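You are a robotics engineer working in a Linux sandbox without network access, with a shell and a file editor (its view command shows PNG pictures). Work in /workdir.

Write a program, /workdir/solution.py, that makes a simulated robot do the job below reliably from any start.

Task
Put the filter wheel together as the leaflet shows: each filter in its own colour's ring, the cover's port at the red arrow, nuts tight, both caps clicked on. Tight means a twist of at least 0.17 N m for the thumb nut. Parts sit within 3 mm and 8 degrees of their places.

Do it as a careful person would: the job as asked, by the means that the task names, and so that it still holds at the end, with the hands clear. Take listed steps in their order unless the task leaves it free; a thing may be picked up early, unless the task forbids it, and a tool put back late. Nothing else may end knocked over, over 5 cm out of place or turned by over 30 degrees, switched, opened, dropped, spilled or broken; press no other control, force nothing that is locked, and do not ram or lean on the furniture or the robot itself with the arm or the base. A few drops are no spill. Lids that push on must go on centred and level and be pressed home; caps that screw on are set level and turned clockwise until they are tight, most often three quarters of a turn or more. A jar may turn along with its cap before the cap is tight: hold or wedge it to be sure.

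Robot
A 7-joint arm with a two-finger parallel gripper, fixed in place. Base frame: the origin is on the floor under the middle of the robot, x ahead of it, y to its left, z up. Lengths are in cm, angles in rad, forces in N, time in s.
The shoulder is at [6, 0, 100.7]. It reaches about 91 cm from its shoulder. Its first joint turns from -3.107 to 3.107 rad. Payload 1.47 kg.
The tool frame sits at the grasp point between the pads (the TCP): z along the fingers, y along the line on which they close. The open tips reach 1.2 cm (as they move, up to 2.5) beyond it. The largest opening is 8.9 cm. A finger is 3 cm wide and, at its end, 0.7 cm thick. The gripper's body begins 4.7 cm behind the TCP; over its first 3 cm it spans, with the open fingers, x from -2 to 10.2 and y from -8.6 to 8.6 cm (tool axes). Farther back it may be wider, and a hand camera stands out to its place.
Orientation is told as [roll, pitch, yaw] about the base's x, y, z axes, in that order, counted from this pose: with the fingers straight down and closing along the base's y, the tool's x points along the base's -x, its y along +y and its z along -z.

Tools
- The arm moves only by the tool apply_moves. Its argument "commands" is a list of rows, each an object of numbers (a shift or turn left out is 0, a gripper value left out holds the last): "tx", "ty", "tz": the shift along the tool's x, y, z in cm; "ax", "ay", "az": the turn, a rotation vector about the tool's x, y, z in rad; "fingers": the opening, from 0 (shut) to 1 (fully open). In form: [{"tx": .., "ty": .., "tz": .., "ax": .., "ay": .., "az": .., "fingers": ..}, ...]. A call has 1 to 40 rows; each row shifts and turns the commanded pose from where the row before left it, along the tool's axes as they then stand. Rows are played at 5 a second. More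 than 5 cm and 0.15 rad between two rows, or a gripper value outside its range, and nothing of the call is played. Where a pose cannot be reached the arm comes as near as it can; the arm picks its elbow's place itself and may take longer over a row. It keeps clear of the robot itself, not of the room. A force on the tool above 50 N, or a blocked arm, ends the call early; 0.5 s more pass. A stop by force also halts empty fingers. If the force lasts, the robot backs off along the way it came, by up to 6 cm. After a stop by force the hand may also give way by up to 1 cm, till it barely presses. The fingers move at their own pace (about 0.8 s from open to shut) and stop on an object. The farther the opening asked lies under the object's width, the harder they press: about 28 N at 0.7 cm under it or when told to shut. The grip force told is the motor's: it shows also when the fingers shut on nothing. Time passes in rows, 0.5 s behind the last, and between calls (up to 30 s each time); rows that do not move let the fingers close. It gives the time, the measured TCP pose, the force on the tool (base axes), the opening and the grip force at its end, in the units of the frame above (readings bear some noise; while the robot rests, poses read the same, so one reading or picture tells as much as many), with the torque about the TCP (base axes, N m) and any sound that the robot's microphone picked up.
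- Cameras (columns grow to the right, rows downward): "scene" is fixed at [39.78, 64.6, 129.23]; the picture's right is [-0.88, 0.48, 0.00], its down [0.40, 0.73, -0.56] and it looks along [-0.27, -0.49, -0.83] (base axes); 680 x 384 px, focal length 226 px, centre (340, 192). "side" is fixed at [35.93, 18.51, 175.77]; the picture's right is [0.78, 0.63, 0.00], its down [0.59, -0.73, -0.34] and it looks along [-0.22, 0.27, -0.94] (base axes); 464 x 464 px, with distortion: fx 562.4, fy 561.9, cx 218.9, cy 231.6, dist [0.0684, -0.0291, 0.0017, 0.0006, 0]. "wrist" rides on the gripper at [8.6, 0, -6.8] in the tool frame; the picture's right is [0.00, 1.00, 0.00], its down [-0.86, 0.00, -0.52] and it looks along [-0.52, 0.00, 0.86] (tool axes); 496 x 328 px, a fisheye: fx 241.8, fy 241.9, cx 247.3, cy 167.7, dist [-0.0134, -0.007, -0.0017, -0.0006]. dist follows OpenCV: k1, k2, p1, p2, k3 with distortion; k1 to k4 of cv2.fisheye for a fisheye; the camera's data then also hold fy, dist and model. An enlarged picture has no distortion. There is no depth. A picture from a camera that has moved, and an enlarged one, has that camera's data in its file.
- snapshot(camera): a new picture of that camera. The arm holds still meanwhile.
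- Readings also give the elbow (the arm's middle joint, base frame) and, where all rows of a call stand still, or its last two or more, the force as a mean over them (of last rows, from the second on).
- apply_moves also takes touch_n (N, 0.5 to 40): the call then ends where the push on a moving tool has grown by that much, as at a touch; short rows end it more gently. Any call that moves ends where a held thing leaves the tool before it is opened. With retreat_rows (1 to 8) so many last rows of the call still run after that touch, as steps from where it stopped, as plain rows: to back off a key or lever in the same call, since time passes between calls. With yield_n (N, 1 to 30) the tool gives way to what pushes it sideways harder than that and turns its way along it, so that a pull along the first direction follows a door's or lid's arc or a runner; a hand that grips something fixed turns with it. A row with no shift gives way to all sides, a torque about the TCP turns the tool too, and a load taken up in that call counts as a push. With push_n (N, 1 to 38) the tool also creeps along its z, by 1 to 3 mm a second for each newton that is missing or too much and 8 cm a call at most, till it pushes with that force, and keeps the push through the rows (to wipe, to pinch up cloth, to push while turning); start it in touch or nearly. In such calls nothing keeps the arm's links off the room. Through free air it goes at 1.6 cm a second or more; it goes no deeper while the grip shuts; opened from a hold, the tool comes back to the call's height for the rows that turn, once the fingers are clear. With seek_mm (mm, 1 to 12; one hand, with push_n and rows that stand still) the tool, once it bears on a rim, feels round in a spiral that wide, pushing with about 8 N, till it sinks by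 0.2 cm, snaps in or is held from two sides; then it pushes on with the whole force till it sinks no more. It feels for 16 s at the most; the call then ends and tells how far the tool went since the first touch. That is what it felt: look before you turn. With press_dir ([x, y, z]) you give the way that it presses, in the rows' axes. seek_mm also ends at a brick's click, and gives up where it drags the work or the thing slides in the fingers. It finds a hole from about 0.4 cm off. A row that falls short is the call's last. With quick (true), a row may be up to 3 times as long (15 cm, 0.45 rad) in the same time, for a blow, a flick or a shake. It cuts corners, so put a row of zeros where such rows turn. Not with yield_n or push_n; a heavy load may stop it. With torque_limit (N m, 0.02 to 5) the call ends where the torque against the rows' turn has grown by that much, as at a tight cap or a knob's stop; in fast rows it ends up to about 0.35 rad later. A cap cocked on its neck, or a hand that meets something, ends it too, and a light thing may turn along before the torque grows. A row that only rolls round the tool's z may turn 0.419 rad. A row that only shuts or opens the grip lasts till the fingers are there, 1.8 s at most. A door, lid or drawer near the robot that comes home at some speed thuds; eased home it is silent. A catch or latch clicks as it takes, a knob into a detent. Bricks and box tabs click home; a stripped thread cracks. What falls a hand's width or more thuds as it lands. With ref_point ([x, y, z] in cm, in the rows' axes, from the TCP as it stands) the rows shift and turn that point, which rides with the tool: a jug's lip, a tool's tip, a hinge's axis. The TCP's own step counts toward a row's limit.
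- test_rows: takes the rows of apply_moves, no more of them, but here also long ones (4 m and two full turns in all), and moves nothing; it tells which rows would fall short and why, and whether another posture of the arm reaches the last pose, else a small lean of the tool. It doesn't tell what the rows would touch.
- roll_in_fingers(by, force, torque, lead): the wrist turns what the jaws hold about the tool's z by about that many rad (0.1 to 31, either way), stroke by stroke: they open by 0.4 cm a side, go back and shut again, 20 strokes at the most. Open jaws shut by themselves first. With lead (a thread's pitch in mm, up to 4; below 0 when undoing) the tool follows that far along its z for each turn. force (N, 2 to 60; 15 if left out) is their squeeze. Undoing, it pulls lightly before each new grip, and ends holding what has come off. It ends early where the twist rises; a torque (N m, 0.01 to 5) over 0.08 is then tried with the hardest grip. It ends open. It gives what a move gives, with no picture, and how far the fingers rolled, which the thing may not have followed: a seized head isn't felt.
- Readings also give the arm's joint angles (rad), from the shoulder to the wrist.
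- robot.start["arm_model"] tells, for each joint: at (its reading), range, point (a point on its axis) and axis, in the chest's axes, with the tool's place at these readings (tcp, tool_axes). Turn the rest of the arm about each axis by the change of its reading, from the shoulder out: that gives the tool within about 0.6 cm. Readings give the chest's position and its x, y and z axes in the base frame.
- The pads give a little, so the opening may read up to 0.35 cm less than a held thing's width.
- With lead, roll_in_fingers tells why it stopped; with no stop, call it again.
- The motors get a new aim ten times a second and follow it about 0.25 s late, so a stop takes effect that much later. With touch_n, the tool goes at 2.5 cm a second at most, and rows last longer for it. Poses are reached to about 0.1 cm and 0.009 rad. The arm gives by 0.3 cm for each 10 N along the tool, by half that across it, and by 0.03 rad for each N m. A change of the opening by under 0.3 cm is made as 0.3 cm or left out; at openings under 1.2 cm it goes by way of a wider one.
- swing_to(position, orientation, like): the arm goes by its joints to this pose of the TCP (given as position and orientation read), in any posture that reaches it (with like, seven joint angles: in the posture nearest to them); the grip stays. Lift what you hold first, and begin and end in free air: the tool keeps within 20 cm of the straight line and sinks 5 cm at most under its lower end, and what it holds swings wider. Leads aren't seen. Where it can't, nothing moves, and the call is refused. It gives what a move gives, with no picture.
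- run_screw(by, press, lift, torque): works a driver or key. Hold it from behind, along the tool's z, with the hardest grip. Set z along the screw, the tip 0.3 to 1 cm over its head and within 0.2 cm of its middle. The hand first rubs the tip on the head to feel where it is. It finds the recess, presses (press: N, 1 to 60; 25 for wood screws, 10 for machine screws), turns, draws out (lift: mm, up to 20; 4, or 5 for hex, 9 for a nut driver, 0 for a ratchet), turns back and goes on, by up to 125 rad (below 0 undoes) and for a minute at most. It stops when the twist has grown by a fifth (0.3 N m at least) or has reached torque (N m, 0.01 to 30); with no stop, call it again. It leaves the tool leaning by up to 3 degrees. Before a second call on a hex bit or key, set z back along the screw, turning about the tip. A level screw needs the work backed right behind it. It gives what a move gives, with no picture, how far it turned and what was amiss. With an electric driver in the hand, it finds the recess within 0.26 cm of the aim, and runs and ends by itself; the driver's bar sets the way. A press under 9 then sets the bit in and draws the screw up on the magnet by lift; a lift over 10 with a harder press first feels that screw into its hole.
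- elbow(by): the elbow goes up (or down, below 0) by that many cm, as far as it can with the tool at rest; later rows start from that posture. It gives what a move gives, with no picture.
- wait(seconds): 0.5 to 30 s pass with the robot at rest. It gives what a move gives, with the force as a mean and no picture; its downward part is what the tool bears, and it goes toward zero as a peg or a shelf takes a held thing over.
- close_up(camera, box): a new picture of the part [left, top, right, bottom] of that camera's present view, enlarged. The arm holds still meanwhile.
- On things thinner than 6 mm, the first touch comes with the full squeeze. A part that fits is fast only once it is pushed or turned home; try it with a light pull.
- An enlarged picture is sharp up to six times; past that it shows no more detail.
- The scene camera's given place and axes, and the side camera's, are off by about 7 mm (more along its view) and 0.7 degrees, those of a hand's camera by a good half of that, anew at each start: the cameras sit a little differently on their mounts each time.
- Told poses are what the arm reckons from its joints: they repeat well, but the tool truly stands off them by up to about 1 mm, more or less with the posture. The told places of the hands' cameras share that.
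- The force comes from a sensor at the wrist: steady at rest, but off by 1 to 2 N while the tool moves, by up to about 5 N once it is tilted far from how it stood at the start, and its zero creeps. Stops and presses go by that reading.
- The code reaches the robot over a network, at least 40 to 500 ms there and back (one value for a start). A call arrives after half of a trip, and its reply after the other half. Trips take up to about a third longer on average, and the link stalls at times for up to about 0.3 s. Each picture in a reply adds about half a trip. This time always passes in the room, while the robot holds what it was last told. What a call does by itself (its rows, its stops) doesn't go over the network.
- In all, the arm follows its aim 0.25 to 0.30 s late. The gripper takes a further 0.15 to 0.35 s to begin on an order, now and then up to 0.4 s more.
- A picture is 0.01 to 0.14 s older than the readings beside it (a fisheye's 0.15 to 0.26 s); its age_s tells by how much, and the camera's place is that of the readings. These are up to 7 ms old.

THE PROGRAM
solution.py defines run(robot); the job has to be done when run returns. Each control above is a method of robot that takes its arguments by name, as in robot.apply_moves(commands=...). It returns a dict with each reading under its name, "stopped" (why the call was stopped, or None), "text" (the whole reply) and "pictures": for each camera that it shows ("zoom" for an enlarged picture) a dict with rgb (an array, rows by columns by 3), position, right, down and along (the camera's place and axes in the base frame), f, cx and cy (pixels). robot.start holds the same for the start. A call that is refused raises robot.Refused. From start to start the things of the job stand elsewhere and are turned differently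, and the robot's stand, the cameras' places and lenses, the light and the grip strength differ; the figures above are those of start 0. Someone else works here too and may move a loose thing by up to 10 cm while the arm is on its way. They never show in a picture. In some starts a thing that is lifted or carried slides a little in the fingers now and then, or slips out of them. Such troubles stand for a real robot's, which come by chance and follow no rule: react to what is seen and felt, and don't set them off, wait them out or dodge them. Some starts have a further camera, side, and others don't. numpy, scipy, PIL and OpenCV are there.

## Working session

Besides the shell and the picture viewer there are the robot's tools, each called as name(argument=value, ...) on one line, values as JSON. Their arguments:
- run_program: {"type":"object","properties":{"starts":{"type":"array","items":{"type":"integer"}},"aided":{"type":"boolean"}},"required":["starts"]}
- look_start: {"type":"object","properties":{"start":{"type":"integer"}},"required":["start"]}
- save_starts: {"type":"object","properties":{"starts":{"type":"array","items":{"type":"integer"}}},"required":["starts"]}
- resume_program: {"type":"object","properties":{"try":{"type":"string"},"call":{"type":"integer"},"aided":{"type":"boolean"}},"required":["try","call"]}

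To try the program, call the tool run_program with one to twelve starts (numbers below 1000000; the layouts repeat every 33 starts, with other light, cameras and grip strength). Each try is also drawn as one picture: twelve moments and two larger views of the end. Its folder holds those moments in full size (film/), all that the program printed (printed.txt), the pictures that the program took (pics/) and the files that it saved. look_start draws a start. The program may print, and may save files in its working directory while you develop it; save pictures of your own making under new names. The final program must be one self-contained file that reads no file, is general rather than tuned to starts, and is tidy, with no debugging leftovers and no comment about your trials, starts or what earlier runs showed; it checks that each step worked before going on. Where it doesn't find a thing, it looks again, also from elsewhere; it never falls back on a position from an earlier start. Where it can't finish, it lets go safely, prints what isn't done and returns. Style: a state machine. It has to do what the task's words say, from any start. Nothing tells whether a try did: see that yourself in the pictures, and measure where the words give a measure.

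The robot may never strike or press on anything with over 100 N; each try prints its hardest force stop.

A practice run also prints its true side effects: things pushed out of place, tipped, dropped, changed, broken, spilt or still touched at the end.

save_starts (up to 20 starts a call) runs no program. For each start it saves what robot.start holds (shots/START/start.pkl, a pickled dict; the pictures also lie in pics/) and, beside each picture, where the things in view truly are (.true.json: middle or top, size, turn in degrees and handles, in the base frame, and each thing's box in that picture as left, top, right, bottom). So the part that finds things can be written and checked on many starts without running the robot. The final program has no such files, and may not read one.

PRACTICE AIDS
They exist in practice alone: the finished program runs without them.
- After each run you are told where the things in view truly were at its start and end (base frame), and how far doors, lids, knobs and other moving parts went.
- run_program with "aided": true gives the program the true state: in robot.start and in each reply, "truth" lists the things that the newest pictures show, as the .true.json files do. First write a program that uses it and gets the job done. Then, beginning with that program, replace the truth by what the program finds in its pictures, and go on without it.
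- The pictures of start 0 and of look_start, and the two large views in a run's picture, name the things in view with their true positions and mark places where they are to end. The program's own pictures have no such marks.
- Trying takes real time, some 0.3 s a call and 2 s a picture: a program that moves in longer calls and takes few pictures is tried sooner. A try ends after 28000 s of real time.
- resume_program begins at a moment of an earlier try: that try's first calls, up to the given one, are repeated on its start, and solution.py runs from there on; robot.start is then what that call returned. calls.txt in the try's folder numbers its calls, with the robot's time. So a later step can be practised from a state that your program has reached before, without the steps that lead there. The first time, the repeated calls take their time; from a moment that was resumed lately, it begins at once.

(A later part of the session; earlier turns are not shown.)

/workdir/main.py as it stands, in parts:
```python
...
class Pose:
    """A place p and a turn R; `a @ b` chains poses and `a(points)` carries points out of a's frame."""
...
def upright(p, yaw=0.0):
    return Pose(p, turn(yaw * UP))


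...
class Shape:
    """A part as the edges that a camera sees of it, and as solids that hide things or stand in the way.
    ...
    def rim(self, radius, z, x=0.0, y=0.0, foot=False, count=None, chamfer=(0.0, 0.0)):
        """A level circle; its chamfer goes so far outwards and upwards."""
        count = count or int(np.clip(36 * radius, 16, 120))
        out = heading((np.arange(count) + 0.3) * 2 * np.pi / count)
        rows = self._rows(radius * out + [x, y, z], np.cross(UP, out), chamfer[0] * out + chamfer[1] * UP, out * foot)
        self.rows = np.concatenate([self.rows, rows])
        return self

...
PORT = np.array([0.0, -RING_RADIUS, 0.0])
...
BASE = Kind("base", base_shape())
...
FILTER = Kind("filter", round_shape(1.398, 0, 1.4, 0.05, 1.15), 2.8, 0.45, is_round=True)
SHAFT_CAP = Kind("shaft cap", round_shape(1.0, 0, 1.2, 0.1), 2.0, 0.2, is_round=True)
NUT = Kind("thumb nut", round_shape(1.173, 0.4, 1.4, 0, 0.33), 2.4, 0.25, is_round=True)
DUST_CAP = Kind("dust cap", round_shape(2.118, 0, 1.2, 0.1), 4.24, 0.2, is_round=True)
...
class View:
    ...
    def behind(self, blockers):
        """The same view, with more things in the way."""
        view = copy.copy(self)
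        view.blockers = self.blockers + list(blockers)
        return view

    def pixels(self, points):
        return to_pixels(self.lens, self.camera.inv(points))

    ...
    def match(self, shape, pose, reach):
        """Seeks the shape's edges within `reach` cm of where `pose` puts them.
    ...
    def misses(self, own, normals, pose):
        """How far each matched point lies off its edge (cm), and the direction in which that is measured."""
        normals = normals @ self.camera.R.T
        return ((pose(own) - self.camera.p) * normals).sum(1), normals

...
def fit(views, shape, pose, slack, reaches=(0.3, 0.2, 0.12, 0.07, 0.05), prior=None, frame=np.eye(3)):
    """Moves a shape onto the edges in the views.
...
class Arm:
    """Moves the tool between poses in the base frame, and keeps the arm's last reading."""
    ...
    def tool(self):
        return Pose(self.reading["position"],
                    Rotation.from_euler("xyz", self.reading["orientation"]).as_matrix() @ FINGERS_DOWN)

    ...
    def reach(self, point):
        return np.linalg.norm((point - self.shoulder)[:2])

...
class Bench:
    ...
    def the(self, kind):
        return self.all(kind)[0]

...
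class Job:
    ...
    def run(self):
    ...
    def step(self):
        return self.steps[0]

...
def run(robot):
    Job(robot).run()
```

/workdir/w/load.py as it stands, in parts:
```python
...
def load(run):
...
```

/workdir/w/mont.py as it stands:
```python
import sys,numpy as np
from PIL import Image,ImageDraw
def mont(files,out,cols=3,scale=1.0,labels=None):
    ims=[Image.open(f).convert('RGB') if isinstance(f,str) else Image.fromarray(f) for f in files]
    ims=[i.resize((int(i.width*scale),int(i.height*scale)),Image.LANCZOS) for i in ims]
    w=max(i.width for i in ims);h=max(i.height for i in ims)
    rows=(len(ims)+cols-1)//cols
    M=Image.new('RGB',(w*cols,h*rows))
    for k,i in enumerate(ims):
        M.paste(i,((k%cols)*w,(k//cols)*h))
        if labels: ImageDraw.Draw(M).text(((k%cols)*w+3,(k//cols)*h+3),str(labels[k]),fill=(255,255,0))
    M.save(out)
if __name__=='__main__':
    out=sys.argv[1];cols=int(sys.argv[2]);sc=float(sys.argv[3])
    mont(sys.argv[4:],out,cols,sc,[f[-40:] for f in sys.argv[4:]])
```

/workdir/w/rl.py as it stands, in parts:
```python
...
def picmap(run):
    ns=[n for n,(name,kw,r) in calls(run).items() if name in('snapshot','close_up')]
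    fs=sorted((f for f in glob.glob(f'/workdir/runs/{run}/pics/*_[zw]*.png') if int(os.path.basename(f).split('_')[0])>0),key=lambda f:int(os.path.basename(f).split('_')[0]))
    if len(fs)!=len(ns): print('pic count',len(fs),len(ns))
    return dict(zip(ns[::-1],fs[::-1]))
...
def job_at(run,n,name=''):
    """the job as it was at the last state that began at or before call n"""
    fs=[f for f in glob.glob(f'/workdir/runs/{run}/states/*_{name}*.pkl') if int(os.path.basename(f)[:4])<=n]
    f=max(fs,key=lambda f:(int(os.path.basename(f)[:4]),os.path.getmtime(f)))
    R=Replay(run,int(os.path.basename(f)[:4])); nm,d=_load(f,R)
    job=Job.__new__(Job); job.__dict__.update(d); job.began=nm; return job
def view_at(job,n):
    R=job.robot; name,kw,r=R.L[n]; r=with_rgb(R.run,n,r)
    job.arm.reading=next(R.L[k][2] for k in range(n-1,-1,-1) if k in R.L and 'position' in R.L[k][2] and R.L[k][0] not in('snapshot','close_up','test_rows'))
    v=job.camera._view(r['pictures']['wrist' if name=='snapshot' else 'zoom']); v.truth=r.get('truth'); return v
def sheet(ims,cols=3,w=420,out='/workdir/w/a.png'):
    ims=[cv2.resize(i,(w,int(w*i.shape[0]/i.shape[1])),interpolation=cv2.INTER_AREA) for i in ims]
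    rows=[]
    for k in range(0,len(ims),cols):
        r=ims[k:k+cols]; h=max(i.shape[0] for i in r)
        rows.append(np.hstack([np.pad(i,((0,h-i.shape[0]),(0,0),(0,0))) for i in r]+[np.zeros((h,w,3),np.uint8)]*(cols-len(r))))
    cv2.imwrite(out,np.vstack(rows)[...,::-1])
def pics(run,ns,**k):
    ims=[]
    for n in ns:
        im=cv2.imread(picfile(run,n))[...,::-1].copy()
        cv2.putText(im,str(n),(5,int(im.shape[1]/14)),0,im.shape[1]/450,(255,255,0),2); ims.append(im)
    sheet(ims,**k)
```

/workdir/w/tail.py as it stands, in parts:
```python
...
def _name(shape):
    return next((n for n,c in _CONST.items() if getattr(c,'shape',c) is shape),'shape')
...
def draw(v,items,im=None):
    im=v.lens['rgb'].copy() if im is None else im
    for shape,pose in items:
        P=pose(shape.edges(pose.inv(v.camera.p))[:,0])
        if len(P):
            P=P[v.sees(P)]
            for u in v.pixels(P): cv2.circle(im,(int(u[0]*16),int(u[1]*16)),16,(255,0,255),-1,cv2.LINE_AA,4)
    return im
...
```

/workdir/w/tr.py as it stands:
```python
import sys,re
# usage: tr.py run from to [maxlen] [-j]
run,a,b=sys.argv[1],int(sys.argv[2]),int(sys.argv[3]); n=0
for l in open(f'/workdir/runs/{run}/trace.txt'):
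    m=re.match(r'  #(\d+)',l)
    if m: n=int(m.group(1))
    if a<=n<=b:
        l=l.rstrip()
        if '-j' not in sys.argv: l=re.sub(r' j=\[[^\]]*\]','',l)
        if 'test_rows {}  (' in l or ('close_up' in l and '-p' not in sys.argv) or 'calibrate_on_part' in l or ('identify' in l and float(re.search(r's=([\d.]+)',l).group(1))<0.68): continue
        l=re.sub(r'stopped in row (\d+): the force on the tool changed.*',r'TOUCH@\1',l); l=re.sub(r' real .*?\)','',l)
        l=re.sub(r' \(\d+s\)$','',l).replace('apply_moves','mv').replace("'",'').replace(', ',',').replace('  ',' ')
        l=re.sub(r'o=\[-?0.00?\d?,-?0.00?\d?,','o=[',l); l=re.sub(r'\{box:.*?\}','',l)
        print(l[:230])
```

```bash
cd /workdir; python3 w/tr.py 018_start28 232 261 | cut -c1-220; python3 - <<'EOF'
exec(open('/workdir/w/rl.py').read())
out=[]
for s in range(33):
    st=pickle.load(open(f'shots/{s}/start.pkl','rb')); 
    class Rb: start=st
    arm=Arm(Rb); T={}
    for f in glob.glob(f'shots/{s}/pics/*.true.json'):
        for t in json.load(open(f))['things']: T[t['name']]=t
    def P(n): return upright(T[n]['centre'],np.radians(T[n]['yaw']))
    try:
        b,c=P('filter wheel base'),P('wheel cover')
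        out.append((s,round(arm.reach(c(PORT))),round(max(arm.reach(b([x,0,0])) for x in(-8.5,8.5))),round(arm.reach(b.p)+4.5)))
    except KeyError as e: out.append((s,str(e)))
print(out)
EOF
```

```text
 #232 mv[6] {touch_n: 5.0} t=479.2 p=[21.86,47.2,86.67] o=[0.576] F=[0.02,0.18,-0.41] w=2.36/24.6 
== INSERT @232 [thumb nut] hold=[-0.07 0.02 3.01] [-0.01 -0.  -2.79]
 #233 mv[6] {touch_n: 5.0} t=481.0 p=[21.86,47.22,86.39] o=[0.576] F=[-0.3,-0.3,-0.1] w=2.31/24.9 [TOUCH@5
 #234 mv[5] {push_n: 8,seek_mm: 3} t=489.0 p=[21.91,47.1,86.12] o=[0.007,-0.016,0.574] F=[0.73,-0.98,6.99] w=2.31/24.0 [the tool went since the first touch: [0.06,-0.13,-0.26],stopped in row 5: it sank and bears again,or
== SCREW @234 [thumb nut] hold=[-0.07 0.02 3.01] [-0.01 -0.  -2.79]
 #235 mv[40] t=497.9 p=[21.9,47.16,86.04] o=[0.01,-0.019,-2.714] F=[0.9,-7.5,2.8] w=2.31/25.0 
 #236 mv[13] t=501.3 p=[21.92,47.16,86.02] o=[0.014,-0.014,2.662] F=[-0.6,-7.73,3.11] w=2.31/24.1 
 #237 mv[6] {touch_n: 4} t=503.2 p=[21.92,47.16,86.02] o=[0.014,-0.014,2.662] F=[1.0,-2.1,-1.4] w=2.31/24.7 [TOUCH@5
 #238 mv[2] t=504.9 p=[21.97,47.36,86.12] o=[0.014,-0.014,2.662] F=[-0.02,-1.15,-0.3] w=3.04/0.0 
 #239 mv[4] t=506.6 p=[21.94,47.46,85.91] o=[2.662] F=[-0.2,0.32,-0.06] w=3.04/0.1 
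 #240 mv[4] t=508.2 p=[21.89,47.25,85.77] o=[2.661] F=[0.07,0.07,-0.12] w=3.04/0.0 
 #241 roll_in_fingers[0] {by: 31.0,force: 15,torque: 0.25,lead: 1.0} t=568.8 p=[21.9,47.1,85.54] o=[-0.014,0.002,1.784] F=[-0.38,-0.09,-0.04] w=3.55/0.1 [fingers rolled: 16.581,strokes: 6]
 #242 mv[4] t=570.4 p=[21.9,47.1,85.54] o=[-0.014,0.004,1.784] F=[-0.28,-0.13,0.01] w=3.55/0.0 
   find_on_seat NUT s=0.92 n=125 p=[21.91 47.11 82.84] yaw=3.0 tilt=0.006
 #244 mv[4] t=572.8 p=[21.88,47.17,85.53] o=[1.786] F=[0.08,-0.39,-0.08] w=3.55/0.1 
 #245 roll_in_fingers[0] {by: 30.131042673984425,force: 15,torque: 0.25,lead: 1.0} t=633.3 p=[21.92,47.14,85.37] o=[1.782] F=[-0.11,0.23,-0.26] w=3.55/0.1 [fingers rolled: 15.708,strokes: 6]
 #246 mv[4] t=634.9 p=[21.92,47.14,85.37] o=[1.782] F=[-0.12,0.23,-0.26] w=3.55/0.2 
   find_on_seat NUT s=0.91 n=124 p=[21.91 47.1 82.6 ] yaw=3.0 tilt=0.004
 #248 mv[4] t=637.4 p=[21.89,47.06,85.35] o=[1.782] F=[-0.31,0.06,0.01] w=3.55/0.0 
 #249 roll_in_fingers[0] {by: 14.940614247676448,force: 15,torque: 0.25,lead: 1.0} t=660.3 p=[21.88,47.11,85.3] o=[-3.044] F=[-0.01,-0.04,0.06] w=3.55/0.0 [fingers rolled: 1.484,strokes: 3,stopped: the twist at the wrist
 #250 mv[4] t=662.0 p=[21.88,47.11,85.3] o=[-3.044] F=[-0.04,-0.04,0.03] w=3.55/0.2 
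   find_on_seat NUT s=0.96 n=124 p=[21.99 47.13 82.62] yaw=3.0 tilt=0.006
 #252 mv[4] t=664.5 p=[22.0,47.13,85.4] o=[-3.044] F=[-0.36,-0.04,-0.04] w=3.55/0.0 
 #253 roll_in_fingers[0] {by: 16.29714731164231,force: 15,torque: 0.25,lead: 1.0} t=678.6 p=[21.95,47.1,85.37] o=[2.683] F=[-0.13,-0.32,-0.13] w=3.55/0.0 [fingers rolled: 0.489,strokes: 2,stopped: the twist at the wrist 
 #254 mv[4] t=680.3 p=[21.95,47.1,85.37] o=[2.683] F=[-0.22,-0.32,-0.09] w=3.55/0.2 
   find_on_seat NUT s=0.98 n=125 p=[21.98 47.08 82.6 ] yaw=3.0 tilt=0.003
== CHECK @255 [thumb nut]
 #256 mv[6] t=683.1 p=[21.92,47.12,88.38] o=[2.683] F=[0.07,-0.28,0.01] w=3.55/0.0 
   find_on_seat NUT s=0.95 n=123 p=[21.97 47.1 82.63] yaw=3.0 tilt=0.007
!! TROUBLE the part does not sit right
== RECOVER @257 [thumb nut]
 #258 mv[4] t=685.5 p=[21.96,47.12,89.22] o=[2.683] F=[-0.06,-0.21,0.16] w=3.55/0.1 
== APPROACH @258 [thumb nut]
 #260 mv[29] t=693.5 p=[21.89,47.12,89.2] o=[-0.126] F=[-0.11,-0.15,0.01] w=3.55/0.0 
   confirm NUT s=0.99 n=124 p=[21.9 47.12 82.61] yaw=3.0 tilt=0.007
== GRASP @261 [thumb nut]
[(0, 52, 46, 49), (1, 56, 52, 53), (2, 58, 59, 55), (3, 59, 68, 64), (4, 50, 50, 47), (5, 56, 50, 46), (6, 59, 57, 54), (7, 68, 63, 60), (8, 76, 57, 59), (9, 58, 67, 63), (10, 52, 60, 56), (11, 50, 57, 58), (12, 52, 66, 63), (13, 73, 64, 66), (14, 62, 53, 54), (15, 55, 60, 57), (16, 58, 63, 59), (17, 53, 53, 49), (18, 58, 53, 53), (19, 55, 56, 52), (20, 58, 54, 57), (21, 49, 57, 54), (22, 66, 57, 54), (23, 67, 53, 55), (24, 64, 49, 46), (25, 66, 48, 51), (26, 53, 52, 53), (27, 60, 53, 55), (28, 54, 50, 52), (29, 65, 58, 59), (30, 52, 63, 60), (31, 57, 47, 46), (32, 50, 48, 49)]
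```

```bash
cd /workdir; for s in 28 1; do echo == $s; grep -E "calibrate_on_fingers|find_on_seat|n=1761|confirm (BASE|COVER|NUT|DUST|SHAFT)|measure_(hold|seat) (COVER|NUT|DUST|shape)" runs/018_start$s/trace.txt | cut -c7-100 | awk '!s[$0]++' | head -52; done
```

```text
== 28
calibrate_on_fingers shape s=0.91 n=114 p=[ 18.57  44.01 107.05] yaw=74.5 tilt=3.137
calibrate_on_part DISC s=0.89 n=1761 p=[-14.43  33.43  74.1 ] yaw=36.1 tilt=0.003
confirm BASE s=0.95 n=422 p=[13.37 46.69 74.03] yaw=2.9 tilt=0.000
confirm BASE s=0.89 n=438 p=[13.33 46.72 74.07] yaw=3.1 tilt=0.000
find_on_seat DISC s=0.97 n=480 p=[13.36 46.64 78.54] yaw=63.7 tilt=0.001
confirm SHAFT_CAP s=0.94 n=83 p=[29.63 41.57 74.11] yaw=0.0 tilt=0.000
find_on_seat SHAFT_CAP s=0.81 n=84 p=[13.35 46.69 80.61] yaw=63.7 tilt=0.001
find_on_seat FILTER s=0.96 n=98 p=[13.09 51.21 78.78] yaw=63.9 tilt=0.001
find_on_seat FILTER s=0.94 n=98 p=[ 9.22 48.73 78.77] yaw=62.5 tilt=0.003
find_on_seat FILTER s=0.82 n=98 p=[ 9.43 44.29 78.83] yaw=63.5 tilt=0.028
find_on_seat FILTER s=0.94 n=98 p=[13.4  42.18 78.78] yaw=62.2 tilt=0.004
find_on_seat FILTER s=0.91 n=98 p=[17.18 44.48 78.76] yaw=61.4 tilt=0.001
find_on_seat FILTER s=0.92 n=100 p=[17.07 49.04 78.84] yaw=61.4 tilt=0.010
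confirm COVER s=0.95 n=312 p=[-13.6   55.18  74.14] yaw=13.3 tilt=0.000
confirm COVER s=0.06 n=315 p=[-13.64  55.09  74.14] yaw=14.1 tilt=0.000
confirm COVER s=0.09 n=298 p=[-14.16  55.71  74.18] yaw=14.5 tilt=0.000
confirm COVER s=0.94 n=314 p=[-19.02  53.1   74.11] yaw=14.5 tilt=0.000
measure_hold COVER s=0.95 n=236 p=[13.34 46.65 85.93] yaw=3.1 tilt=0.002
measure_hold COVER s=0.95 n=236 p=[13.3  46.73 81.27] yaw=3.1 tilt=0.002
find_on_seat COVER s=0.94 n=282 p=[13.29 46.77 78.17] yaw=3.0 tilt=0.005
confirm NUT s=0.96 n=122 p=[28.19 45.58 74.26] yaw=-0.0 tilt=0.000
measure_hold NUT s=1.00 n=100 p=[21.79 47.17 86.45] yaw=-167.0 tilt=0.004
measure_seat COVER s=0.88 n=57 p=[13.31 46.71 78.19] yaw=3.0 tilt=0.000
measure_seat shape s=0.75 n=32 p=[13.32 46.63 74.19] yaw=2.9 tilt=0.000
measure_hold NUT s=0.99 n=100 p=[21.86 47.08 84.65] yaw=-167.0 tilt=0.005
measure_seat COVER s=0.84 n=38 p=[13.38 46.8  78.09] yaw=3.0 tilt=0.000
measure_seat shape s=0.30 n=27 p=[13.35 46.8  74.09] yaw=2.9 tilt=0.000
measure_hold NUT s=0.99 n=100 p=[21.91 47.28 84.43] yaw=-166.9 tilt=0.005
measure_seat COVER s=0.84 n=38 p=[13.42 46.84 78.06] yaw=3.0 tilt=0.000
measure_seat shape s=0.35 n=23 p=[13.44 46.87 74.07] yaw=2.9 tilt=0.000
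measure_hold NUT s=0.99 n=100 p=[21.89 47.31 84.41] yaw=-167.0 tilt=0.006
measure_seat COVER s=0.82 n=38 p=[13.41 46.8  78.06] yaw=3.0 tilt=0.000
measure_seat shape s=0.42 n=24 p=[13.43 46.82 74.06] yaw=2.9 tilt=0.000
find_on_seat NUT s=0.92 n=125 p=[21.91 47.11 82.84] yaw=3.0 tilt=0.006
find_on_seat NUT s=0.91 n=124 p=[21.91 47.1  82.6 ] yaw=3.0 tilt=0.004
find_on_seat NUT s=0.96 n=124 p=[21.99 47.13 82.62] yaw=3.0 tilt=0.006
find_on_seat NUT s=0.98 n=125 p=[21.98 47.08 82.6 ] yaw=3.0 tilt=0.003
find_on_seat NUT s=0.95 n=123 p=[21.97 47.1  82.63] yaw=3.0 tilt=0.007
confirm NUT s=0.99 n=124 p=[21.9  47.12 82.61] yaw=3.0 tilt=0.007
== 1
calibrate_on_fingers shape s=0.92 n=116 p=[ 18.27  44.54 106.9 ] yaw=74.5 tilt=3.135
calibrate_on_part DISC s=0.94 n=1761 p=[-3.24 35.25 74.09] yaw=7.6 tilt=0.002
confirm BASE s=0.97 n=381 p=[17.99 47.21 74.03] yaw=3.0 tilt=0.000
confirm BASE s=0.90 n=441 p=[17.97 47.21 74.04] yaw=3.0 tilt=0.000
find_on_seat DISC s=0.95 n=484 p=[17.99 47.24 78.5 ] yaw=61.8 tilt=0.002
confirm SHAFT_CAP s=1.00 n=83 p=[37.51 58.31 74.15] yaw=0.0 tilt=0.000
find_on_seat SHAFT_CAP s=0.95 n=83 p=[18.03 47.18 80.63] yaw=62.0 tilt=0.003
find_on_seat FILTER s=0.91 n=98 p=[17.94 51.77 78.75] yaw=61.8 tilt=0.003
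find_on_seat FILTER s=0.85 n=100 p=[13.82 49.22 78.97] yaw=65.0 tilt=0.023
find_on_seat FILTER s=0.96 n=99 p=[13.88 49.22 78.84] yaw=62.8 tilt=0.016
find_on_seat FILTER s=0.94 n=98 p=[14.13 44.73 78.73] yaw=62.9 tilt=0.002
find_on_seat FILTER s=0.88 n=100 p=[18.21 42.68 78.83] yaw=62.8 tilt=0.042
find_on_seat FILTER s=0.93 n=98 p=[21.92 45.11 78.71] yaw=62.9 tilt=0.003
find_on_seat FILTER s=0.96 n=98 p=[21.68 49.62 78.75] yaw=63.2 tilt=0.005
confirm COVER s=0.89 n=309 p=[-6.04 59.6  74.12] yaw=7.4 tilt=0.000
measure_hold COVER s=0.48 n=235 p=[18.   47.28 85.89] yaw=3.2 tilt=0.001
measure_hold COVER s=0.95 n=240 p=[18.1  47.28 85.38] yaw=3.1 tilt=0.002
measure_hold COVER s=0.95 n=239 p=[17.96 47.22 81.16] yaw=3.1 tilt=0.004
find_on_seat COVER s=0.92 n=274 p=[17.9  47.31 78.18] yaw=2.9 tilt=0.003
confirm NUT s=0.94 n=123 p=[35.69 46.89 74.11] yaw=-0.0 tilt=0.000
confirm NUT s=0.98 n=122 p=[30.58 47.58 74.17] yaw=0.0 tilt=0.000
measure_hold NUT s=0.97 n=100 p=[26.36 47.8  86.55] yaw=-157.0 tilt=0.006
measure_seat COVER s=0.94 n=54 p=[17.97 47.3  78.  ] yaw=2.9 tilt=0.000
measure_seat shape s=0.69 n=32 p=[17.93 47.32 74.  ] yaw=3.0 tilt=0.000
measure_hold NUT s=0.97 n=100 p=[26.41 47.79 84.26] yaw=-157.1 tilt=0.006
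measure_seat COVER s=0.95 n=40 p=[17.98 47.31 78.06] yaw=2.9 tilt=0.000
measure_seat shape s=0.40 n=12 p=[17.95 47.35 74.06] yaw=3.0 tilt=0.000
measure_hold NUT s=0.96 n=101 p=[26.44 47.79 84.36] yaw=-157.0 tilt=0.006
measure_seat COVER s=0.80 n=44 p=[17.93 47.29 78.1 ] yaw=2.9 tilt=0.000
measure_seat shape s=0.65 n=20 p=[17.91 47.33 74.1 ] yaw=3.0 tilt=0.000
measure_hold NUT s=0.98 n=100 p=[26.34 47.74 84.34] yaw=-157.0 tilt=0.004
measure_seat COVER s=0.83 n=42 p=[17.95 47.27 78.09] yaw=2.9 tilt=0.000
measure_seat shape s=0.50 n=12 p=[17.93 47.31 74.09] yaw=3.0 tilt=0.000
find_on_seat NUT s=0.96 n=124 p=[26.49 47.61 82.88] yaw=2.9 tilt=0.005
find_on_seat NUT s=0.98 n=124 p=[26.5  47.6  82.63] yaw=2.9 tilt=0.007
find_on_seat NUT s=0.95 n=124 p=[26.55 47.68 82.59] yaw=2.9 tilt=0.004
find_on_seat NUT s=0.95 n=124 p=[26.53 47.68 82.59] yaw=2.9 tilt=0.003
confirm NUT s=0.97 n=123 p=[47.29 50.59 74.14] yaw=0.0 tilt=0.000
measure_hold NUT s=0.99 n=102 p=[ 9.48 46.78 86.51] yaw=83.1 tilt=0.001
measure_seat COVER s=0.91 n=53 p=[17.83 47.26 78.34] yaw=2.9 tilt=0.000
measure_seat shape s=0.38 n=32 p=[17.81 47.21 74.33] yaw=3.0 tilt=0.000
measure_hold NUT s=1.00 n=102 p=[ 9.27 46.77 84.73] yaw=83.1 tilt=0.001
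measure_seat COVER s=0.85 n=34 p=[17.9  47.34 78.19] yaw=2.9 tilt=0.000
measure_seat shape s=0.45 n=22 p=[17.86 47.28 74.19] yaw=3.0 tilt=0.000
find_on_seat NUT s=0.94 n=124 p=[ 9.42 46.8  82.89] yaw=2.9 tilt=0.003
find_on_seat NUT s=0.98 n=124 p=[ 9.42 46.78 82.63] yaw=2.9 tilt=0.004
find_on_seat NUT s=0.98 n=124 p=[ 9.45 46.91 82.62] yaw=2.9 tilt=0.008
find_on_seat NUT s=0.98 n=124 p=[ 9.45 46.9  82.64] yaw=2.9 tilt=0.010
confirm DUST_CAP s=0.97 n=80 p=[21.43 64.36 74.11] yaw=-0.0 tilt=0.000
measure_hold DUST_CAP s=0.75 n=75 p=[18.18 42.84 86.78] yaw=3.2 tilt=0.004
measure_hold DUST_CAP s=0.76 n=75 p=[18.18 42.84 86.79] yaw=3.2 tilt=0.008
measure_seat COVER s=0.92 n=97 p=[17.78 47.33 78.14] yaw=2.9 tilt=0.000
```

```bash
cd /workdir; python3 w/tr.py 018_start1 253 262 -p | cut -c1-150 | head -20;  python3 - <<'EOF'
exec(open('/workdir/w/rl.py').read())
M=picmap('018_start1'); ns=[n for n in sorted(M) if 246<n<272]; print(ns)
pics('018_start1',ns[:8],cols=4,w=320)
EOF
```

```text
 #253 mv[13] t=533.3 p=[31.45,42.04,89.03] o=[-2.073] F=[-0.3,0.2,0.1] w=1.76/0.0 [heard: thud,stopped in row 7: the held thing left the tool; the com
!! TROUBLE the part has slipped out of the fingers
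== RECOVER @253 [filter 4]
 #254 mv[2] t=534.9 p=[31.46,42.04,89.02] o=[-2.073] F=[-0.07,0.08,0.12] w=3.97/0.0 
 #255 mv[4] t=536.3 p=[31.46,42.04,89.02] o=[-2.073] F=[-0.1,0.12,0.1] w=3.97/0.1 
== APPROACH @255 [filter 4]
== SEARCH @255 [filter 4]
 #257 mv[9] t=538.8 p=[42.67,38.45,100.15] o=[-1.833] F=[-0.34,-0.09,0.51] w=3.97/0.1 
 #258 snapshot {} 
 #259 close_up  
   identify FILTER s=0.97 n=124 p=[33.69 33.02 74.02] yaw=-0.0 tilt=0.000
== APPROACH @259 [filter 4]
 #261 mv[8] t=543.2 p=[33.7,32.97,88.4] o=[-2.091] F=[-0.17,0.1,0.0] w=3.97/0.1 
 #262 close_up  
   confirm FILTER s=0.98 n=122 p=[33.74 33.03 74.1 ] yaw=-0.0 tilt=0.000
== GRASP @262 [filter 4]
[248, 258, 259, 262, 268, 270]
```

View /workdir/w/a.png

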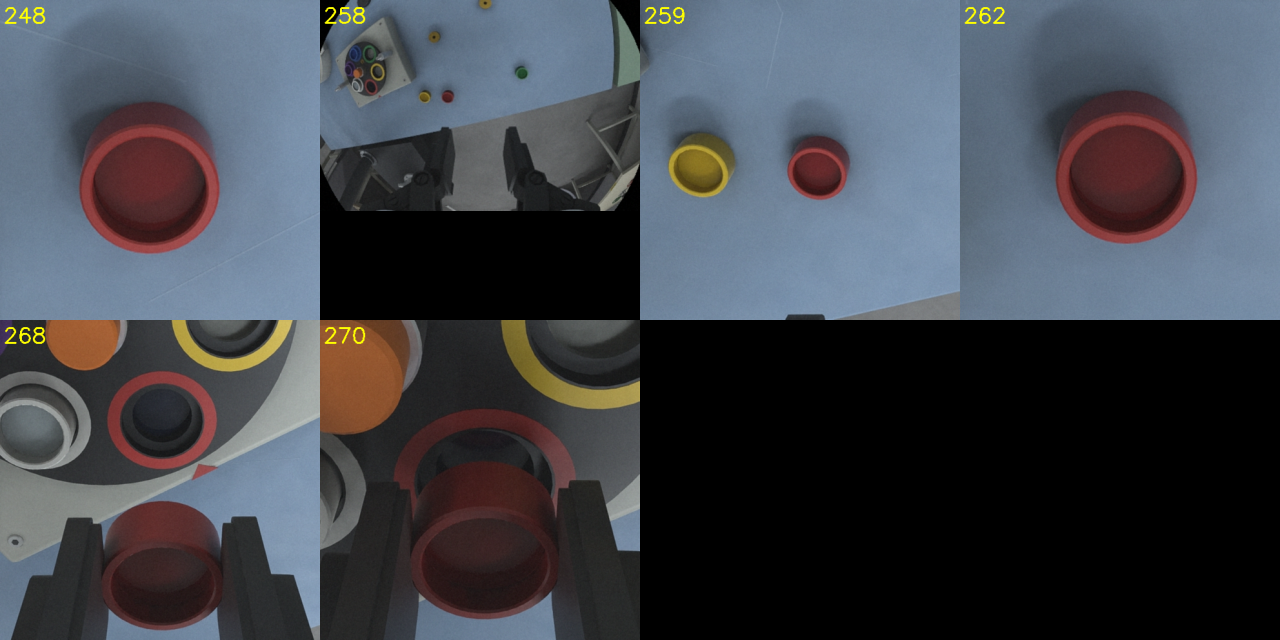

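```bash
cd /workdir; python3 - <<'EOF'
exec(open('/workdir/w/rl.py').read())
import re
ims=[]
for run in('018_start1','018_start28'):
    t=open(f'runs/{run}/trace.txt').read()
    ns=[int(m) for m in re.findall(r'#(\d+) close_up[^\n]*\n +measure_hold NUT',t)]
    print(ns)
    for n in ns[:2]+ns[4:6] if run.endswith('1') else ns[:2]:
        job=job_at(run,n); v=view_at(job,n); b=job.bench.the(BASE)
        v=v.behind([(NUT.shape,v.tool@job.hold)])
        ims.append(draw(v,[(job.step.guide,b.pose)]))
sheet(ims,3,420)
EOF
```

```text
[363, 365, 369, 371, 400, 402]
[223, 225, 229, 231]
```

View /workdir/w/a.png

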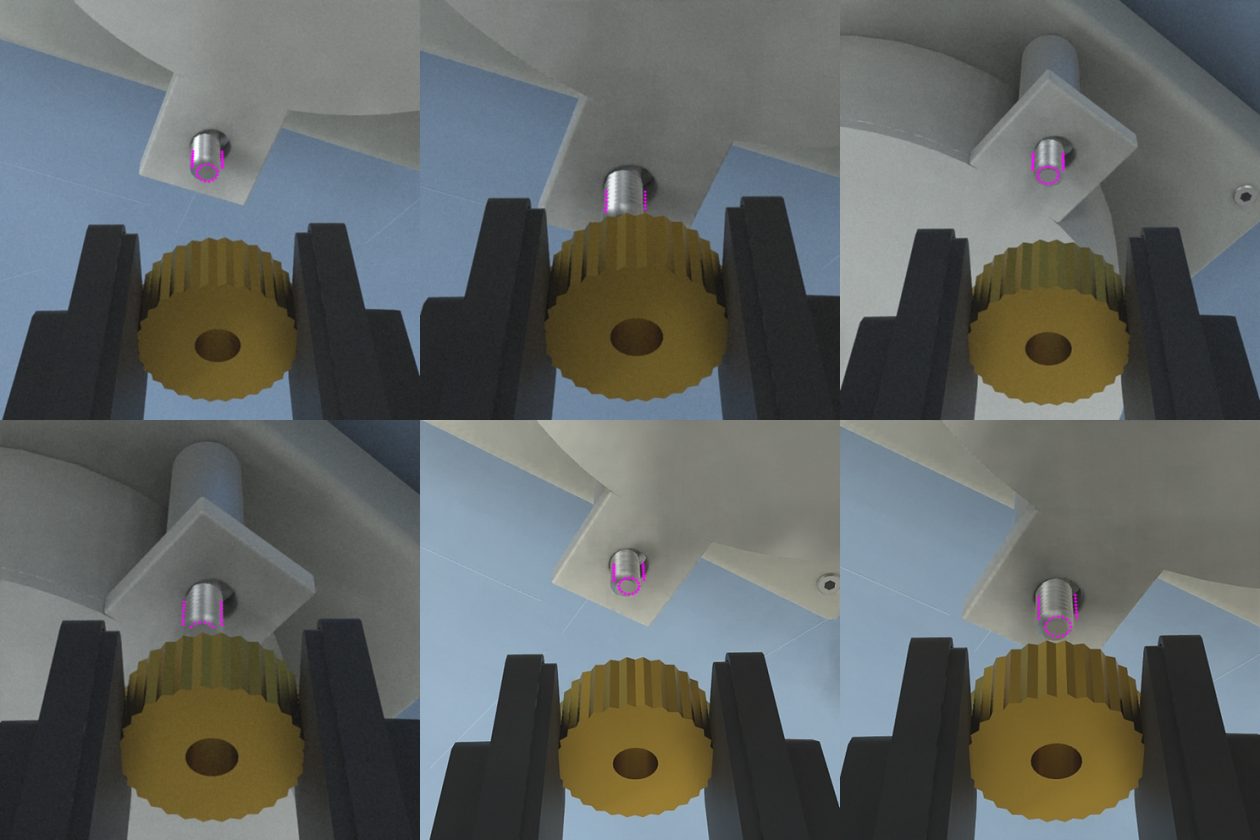

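```bash
cd /workdir; python3 - <<'EOF'
exec(open('/workdir/w/rl.py').read())
import re
def tune(v,pose,r,z,inner):
    for rc in (.2,.1,.06):
        S=Shape().rim(r,z,foot=-1 if inner else 0,count=80)
        own,n,w,_=v.match(S,pose,rc); e,d=v.misses(own,n,pose); 
        s=0
        for _ in range(8):
            ww=w/(1+((e+d[:,2]*s)/(.25*rc))**2); s=-(ww*d[:,2]*e).sum()/(ww*d[:,2]**2).sum()
        z+=s
    return round(z,2)
for run in('018_start0','018_start1','018_start28'):
    t=open(f'runs/{run}/trace.txt').read()
    out=[]
    for m in re.findall(r'#(\d+) close_up[^\n]*\n +confirm FILTER',t)[:9]:
        n=int(m); job=job_at(run,n); v=view_at(job,n)
        tr=min((t for t in v.truth if t['name']=='camera filter'),key=lambda t:np.linalg.norm(t['centre'][:2]-v.tool.p[:2]))
        p=Pose([*tr['centre'][:2],74.09]); f=fit([v],FILTER.shape,p,(1,1,0,0,0,0),(.15,.08,.05))
        out.append((n,tr['tilt'],round(f.support,2),float(tune(v,f.pose,1.15,.75,True))))
    print(out)
for run in('018_start0','018_start1','018_start2','018_start28'):
    job=job_at(run,10**4,'next_step'); job=job_at(run,int(sorted(glob.glob(f'runs/{run}/states/*next_step*'))[0].split('/')[-1][:4]),'next_step')
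    C=np.array([[np.linalg.norm(s.part.colour-r) for s in job.steps[2:8]] for r in job.ring_colours])
    print(np.diag(C),(C+9*np.eye(6)).min(1)); print(np.array([s.part.colour for s in job.steps[2:8]]).T)
EOF
```

```text
[(121, 0, np.float64(0.97), 0.78), (143, 0, np.float64(0.89), 0.46), (151, 0, np.float64(0.88), 0.46), (185, 0, np.float64(0.9), 0.46), (219, 0, np.float64(0.9), 0.46), (225, 0, np.float64(0.89), 0.46), (230, 0, np.float64(0.9), 0.46), (242, 0, np.float64(0.89), 0.46), (250, 0, np.float64(0.89), 0.45)]
[(88, 0, np.float64(0.91), 0.73), (104, 0, np.float64(0.89), 0.79), (137, 0, np.float64(0.92), 0.81), (171, 0, np.float64(0.9), 0.81), (198, 0, np.float64(0.91), 0.7), (215, 0, np.float64(0.58), 0.65), (231, 0, np.float64(0.89), 0.73), (248, 0, np.float64(0.98), 0.81), (262, 180, np.float64(0.89), 0.74)]
[(89, 0, np.float64(0.88), 0.53), (105, 0, np.float64(0.87), 0.42), (121, 0, np.float64(0.96), 0.76), (137, 0, np.float64(0.97), 0.77), (153, 0, np.float64(0.96), 0.57), (169, 0, np.float64(0.98), 0.41)]
[0.11 0.16 0.01 0.17 0.02 0.04] [0.36 0.3  0.26 0.49 0.44 0.34]
[[-0.26 -0.    0.03  0.42  0.42 -0.2 ]
 [-0.23 -0.2   0.06  0.03  0.49  0.25]]
[0.04 0.09 0.01 0.07 0.01 0.1 ] [0.34 0.33 0.28 0.48 0.46 0.38]
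[[-0.37 -0.07 -0.04  0.46  0.38 -0.23]
 [-0.33 -0.32 -0.01 -0.01  0.46  0.2 ]]
[0.03 0.   0.03 0.07 0.03 0.08] [0.4  0.38 0.34 0.45 0.44 0.41]
[[-0.33  0.04  0.04  0.52  0.42 -0.18]
 [-0.31 -0.38  0.03  0.02  0.43  0.26]]
[0.02 0.1  0.   0.08 0.1  0.14] [0.38 0.39 0.26 0.44 0.48 0.4 ]
[[-0.4  -0.01  0.02  0.49  0.37 -0.17]
 [-0.33 -0.24  0.04  0.02  0.42  0.22]]
```

```bash
cd /workdir; grep -h -A1 -E "CARRY.*shaft cap|INSERT.*shaft cap|CARRY.*dust|INSERT.*dust" runs/018_start*/trace.txt | grep == | cut -c1-110; python3 - <<'EOF'
exec(open('/workdir/w/rl.py').read())
import re
ims=[]
for run,K in(('018_start0',SHAFT_CAP),('018_start28',SHAFT_CAP),('018_start1',DUST_CAP)):
    t=open(f'runs/{run}/trace.txt').read()
    ns=[int(m) for m in re.findall(r'#(\d+) close_up[^\n]*\n +measure_hold '+_name(K.shape),t)]
    n=ns[0]; job=job_at(run,n); v=view_at(job,n); h2=job_at(run,ns[1]+2).hold
    ims+=[draw(v,[(K.shape,v.tool@job.hold)]),draw(v,[(K.shape,v.tool@h2)])]
    for k in (-2,-1):
        c=v.pixels((v.tool@job.hold)(np.array([[0,0,.6]])))[0].astype(int); r=int(K.radius*1.6*v.lens['f']/12)
        ims[k]=np.clip(ims[k][max(c[1]-r,0):c[1]+r,max(c[0]-r,0):c[0]+r]*1.5,0,255).astype(np.uint8)
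sheet(ims[::2]+ims[1::2],3,420)
EOF
```

```text
== CARRY @106 [shaft cap] real 317s (calls 273s) hold=[0.03 0.   2.64] [ 0.   -0.   -1.05]
== INSERT @112 [shaft cap] real 340s (calls 295s) hold=[0.06 0.   2.4 ] [ 0.   -0.   -1.05]
== CARRY @74 [shaft cap] real 222s (calls 188s) hold=[0.04 0.   2.72] [-0.   -0.   -2.44]
== INSERT @80 [shaft cap] real 242s (calls 208s) hold=[0.03 0.01 2.7 ] [-0.   -0.   -2.44]
== CARRY @429 [dust cap] real 2540s (calls 2457s) hold=[ 0.05 -0.    2.43] [ 0.   -0.   -2.62]
== INSERT @435 [dust cap] real 2560s (calls 2477s) hold=[0.05 0.   2.41] [ 0.   -0.   -2.62]
== CARRY @98 [shaft cap] real 292s (calls 249s) hold=[0.01 0.   2.72] [-0.   -0.   -0.52]
== INSERT @104 [shaft cap] real 311s (calls 268s) hold=[0.02 0.01 2.69] [-0.   -0.   -0.52]
== CARRY @75 [shaft cap] real 262s (calls 227s) hold=[0.04 0.   2.67] [-0.   -0.   -1.75]
== INSERT @81 [shaft cap] real 282s (calls 247s) hold=[0.1  0.01 2.62] [-0.   -0.   -1.75]
```

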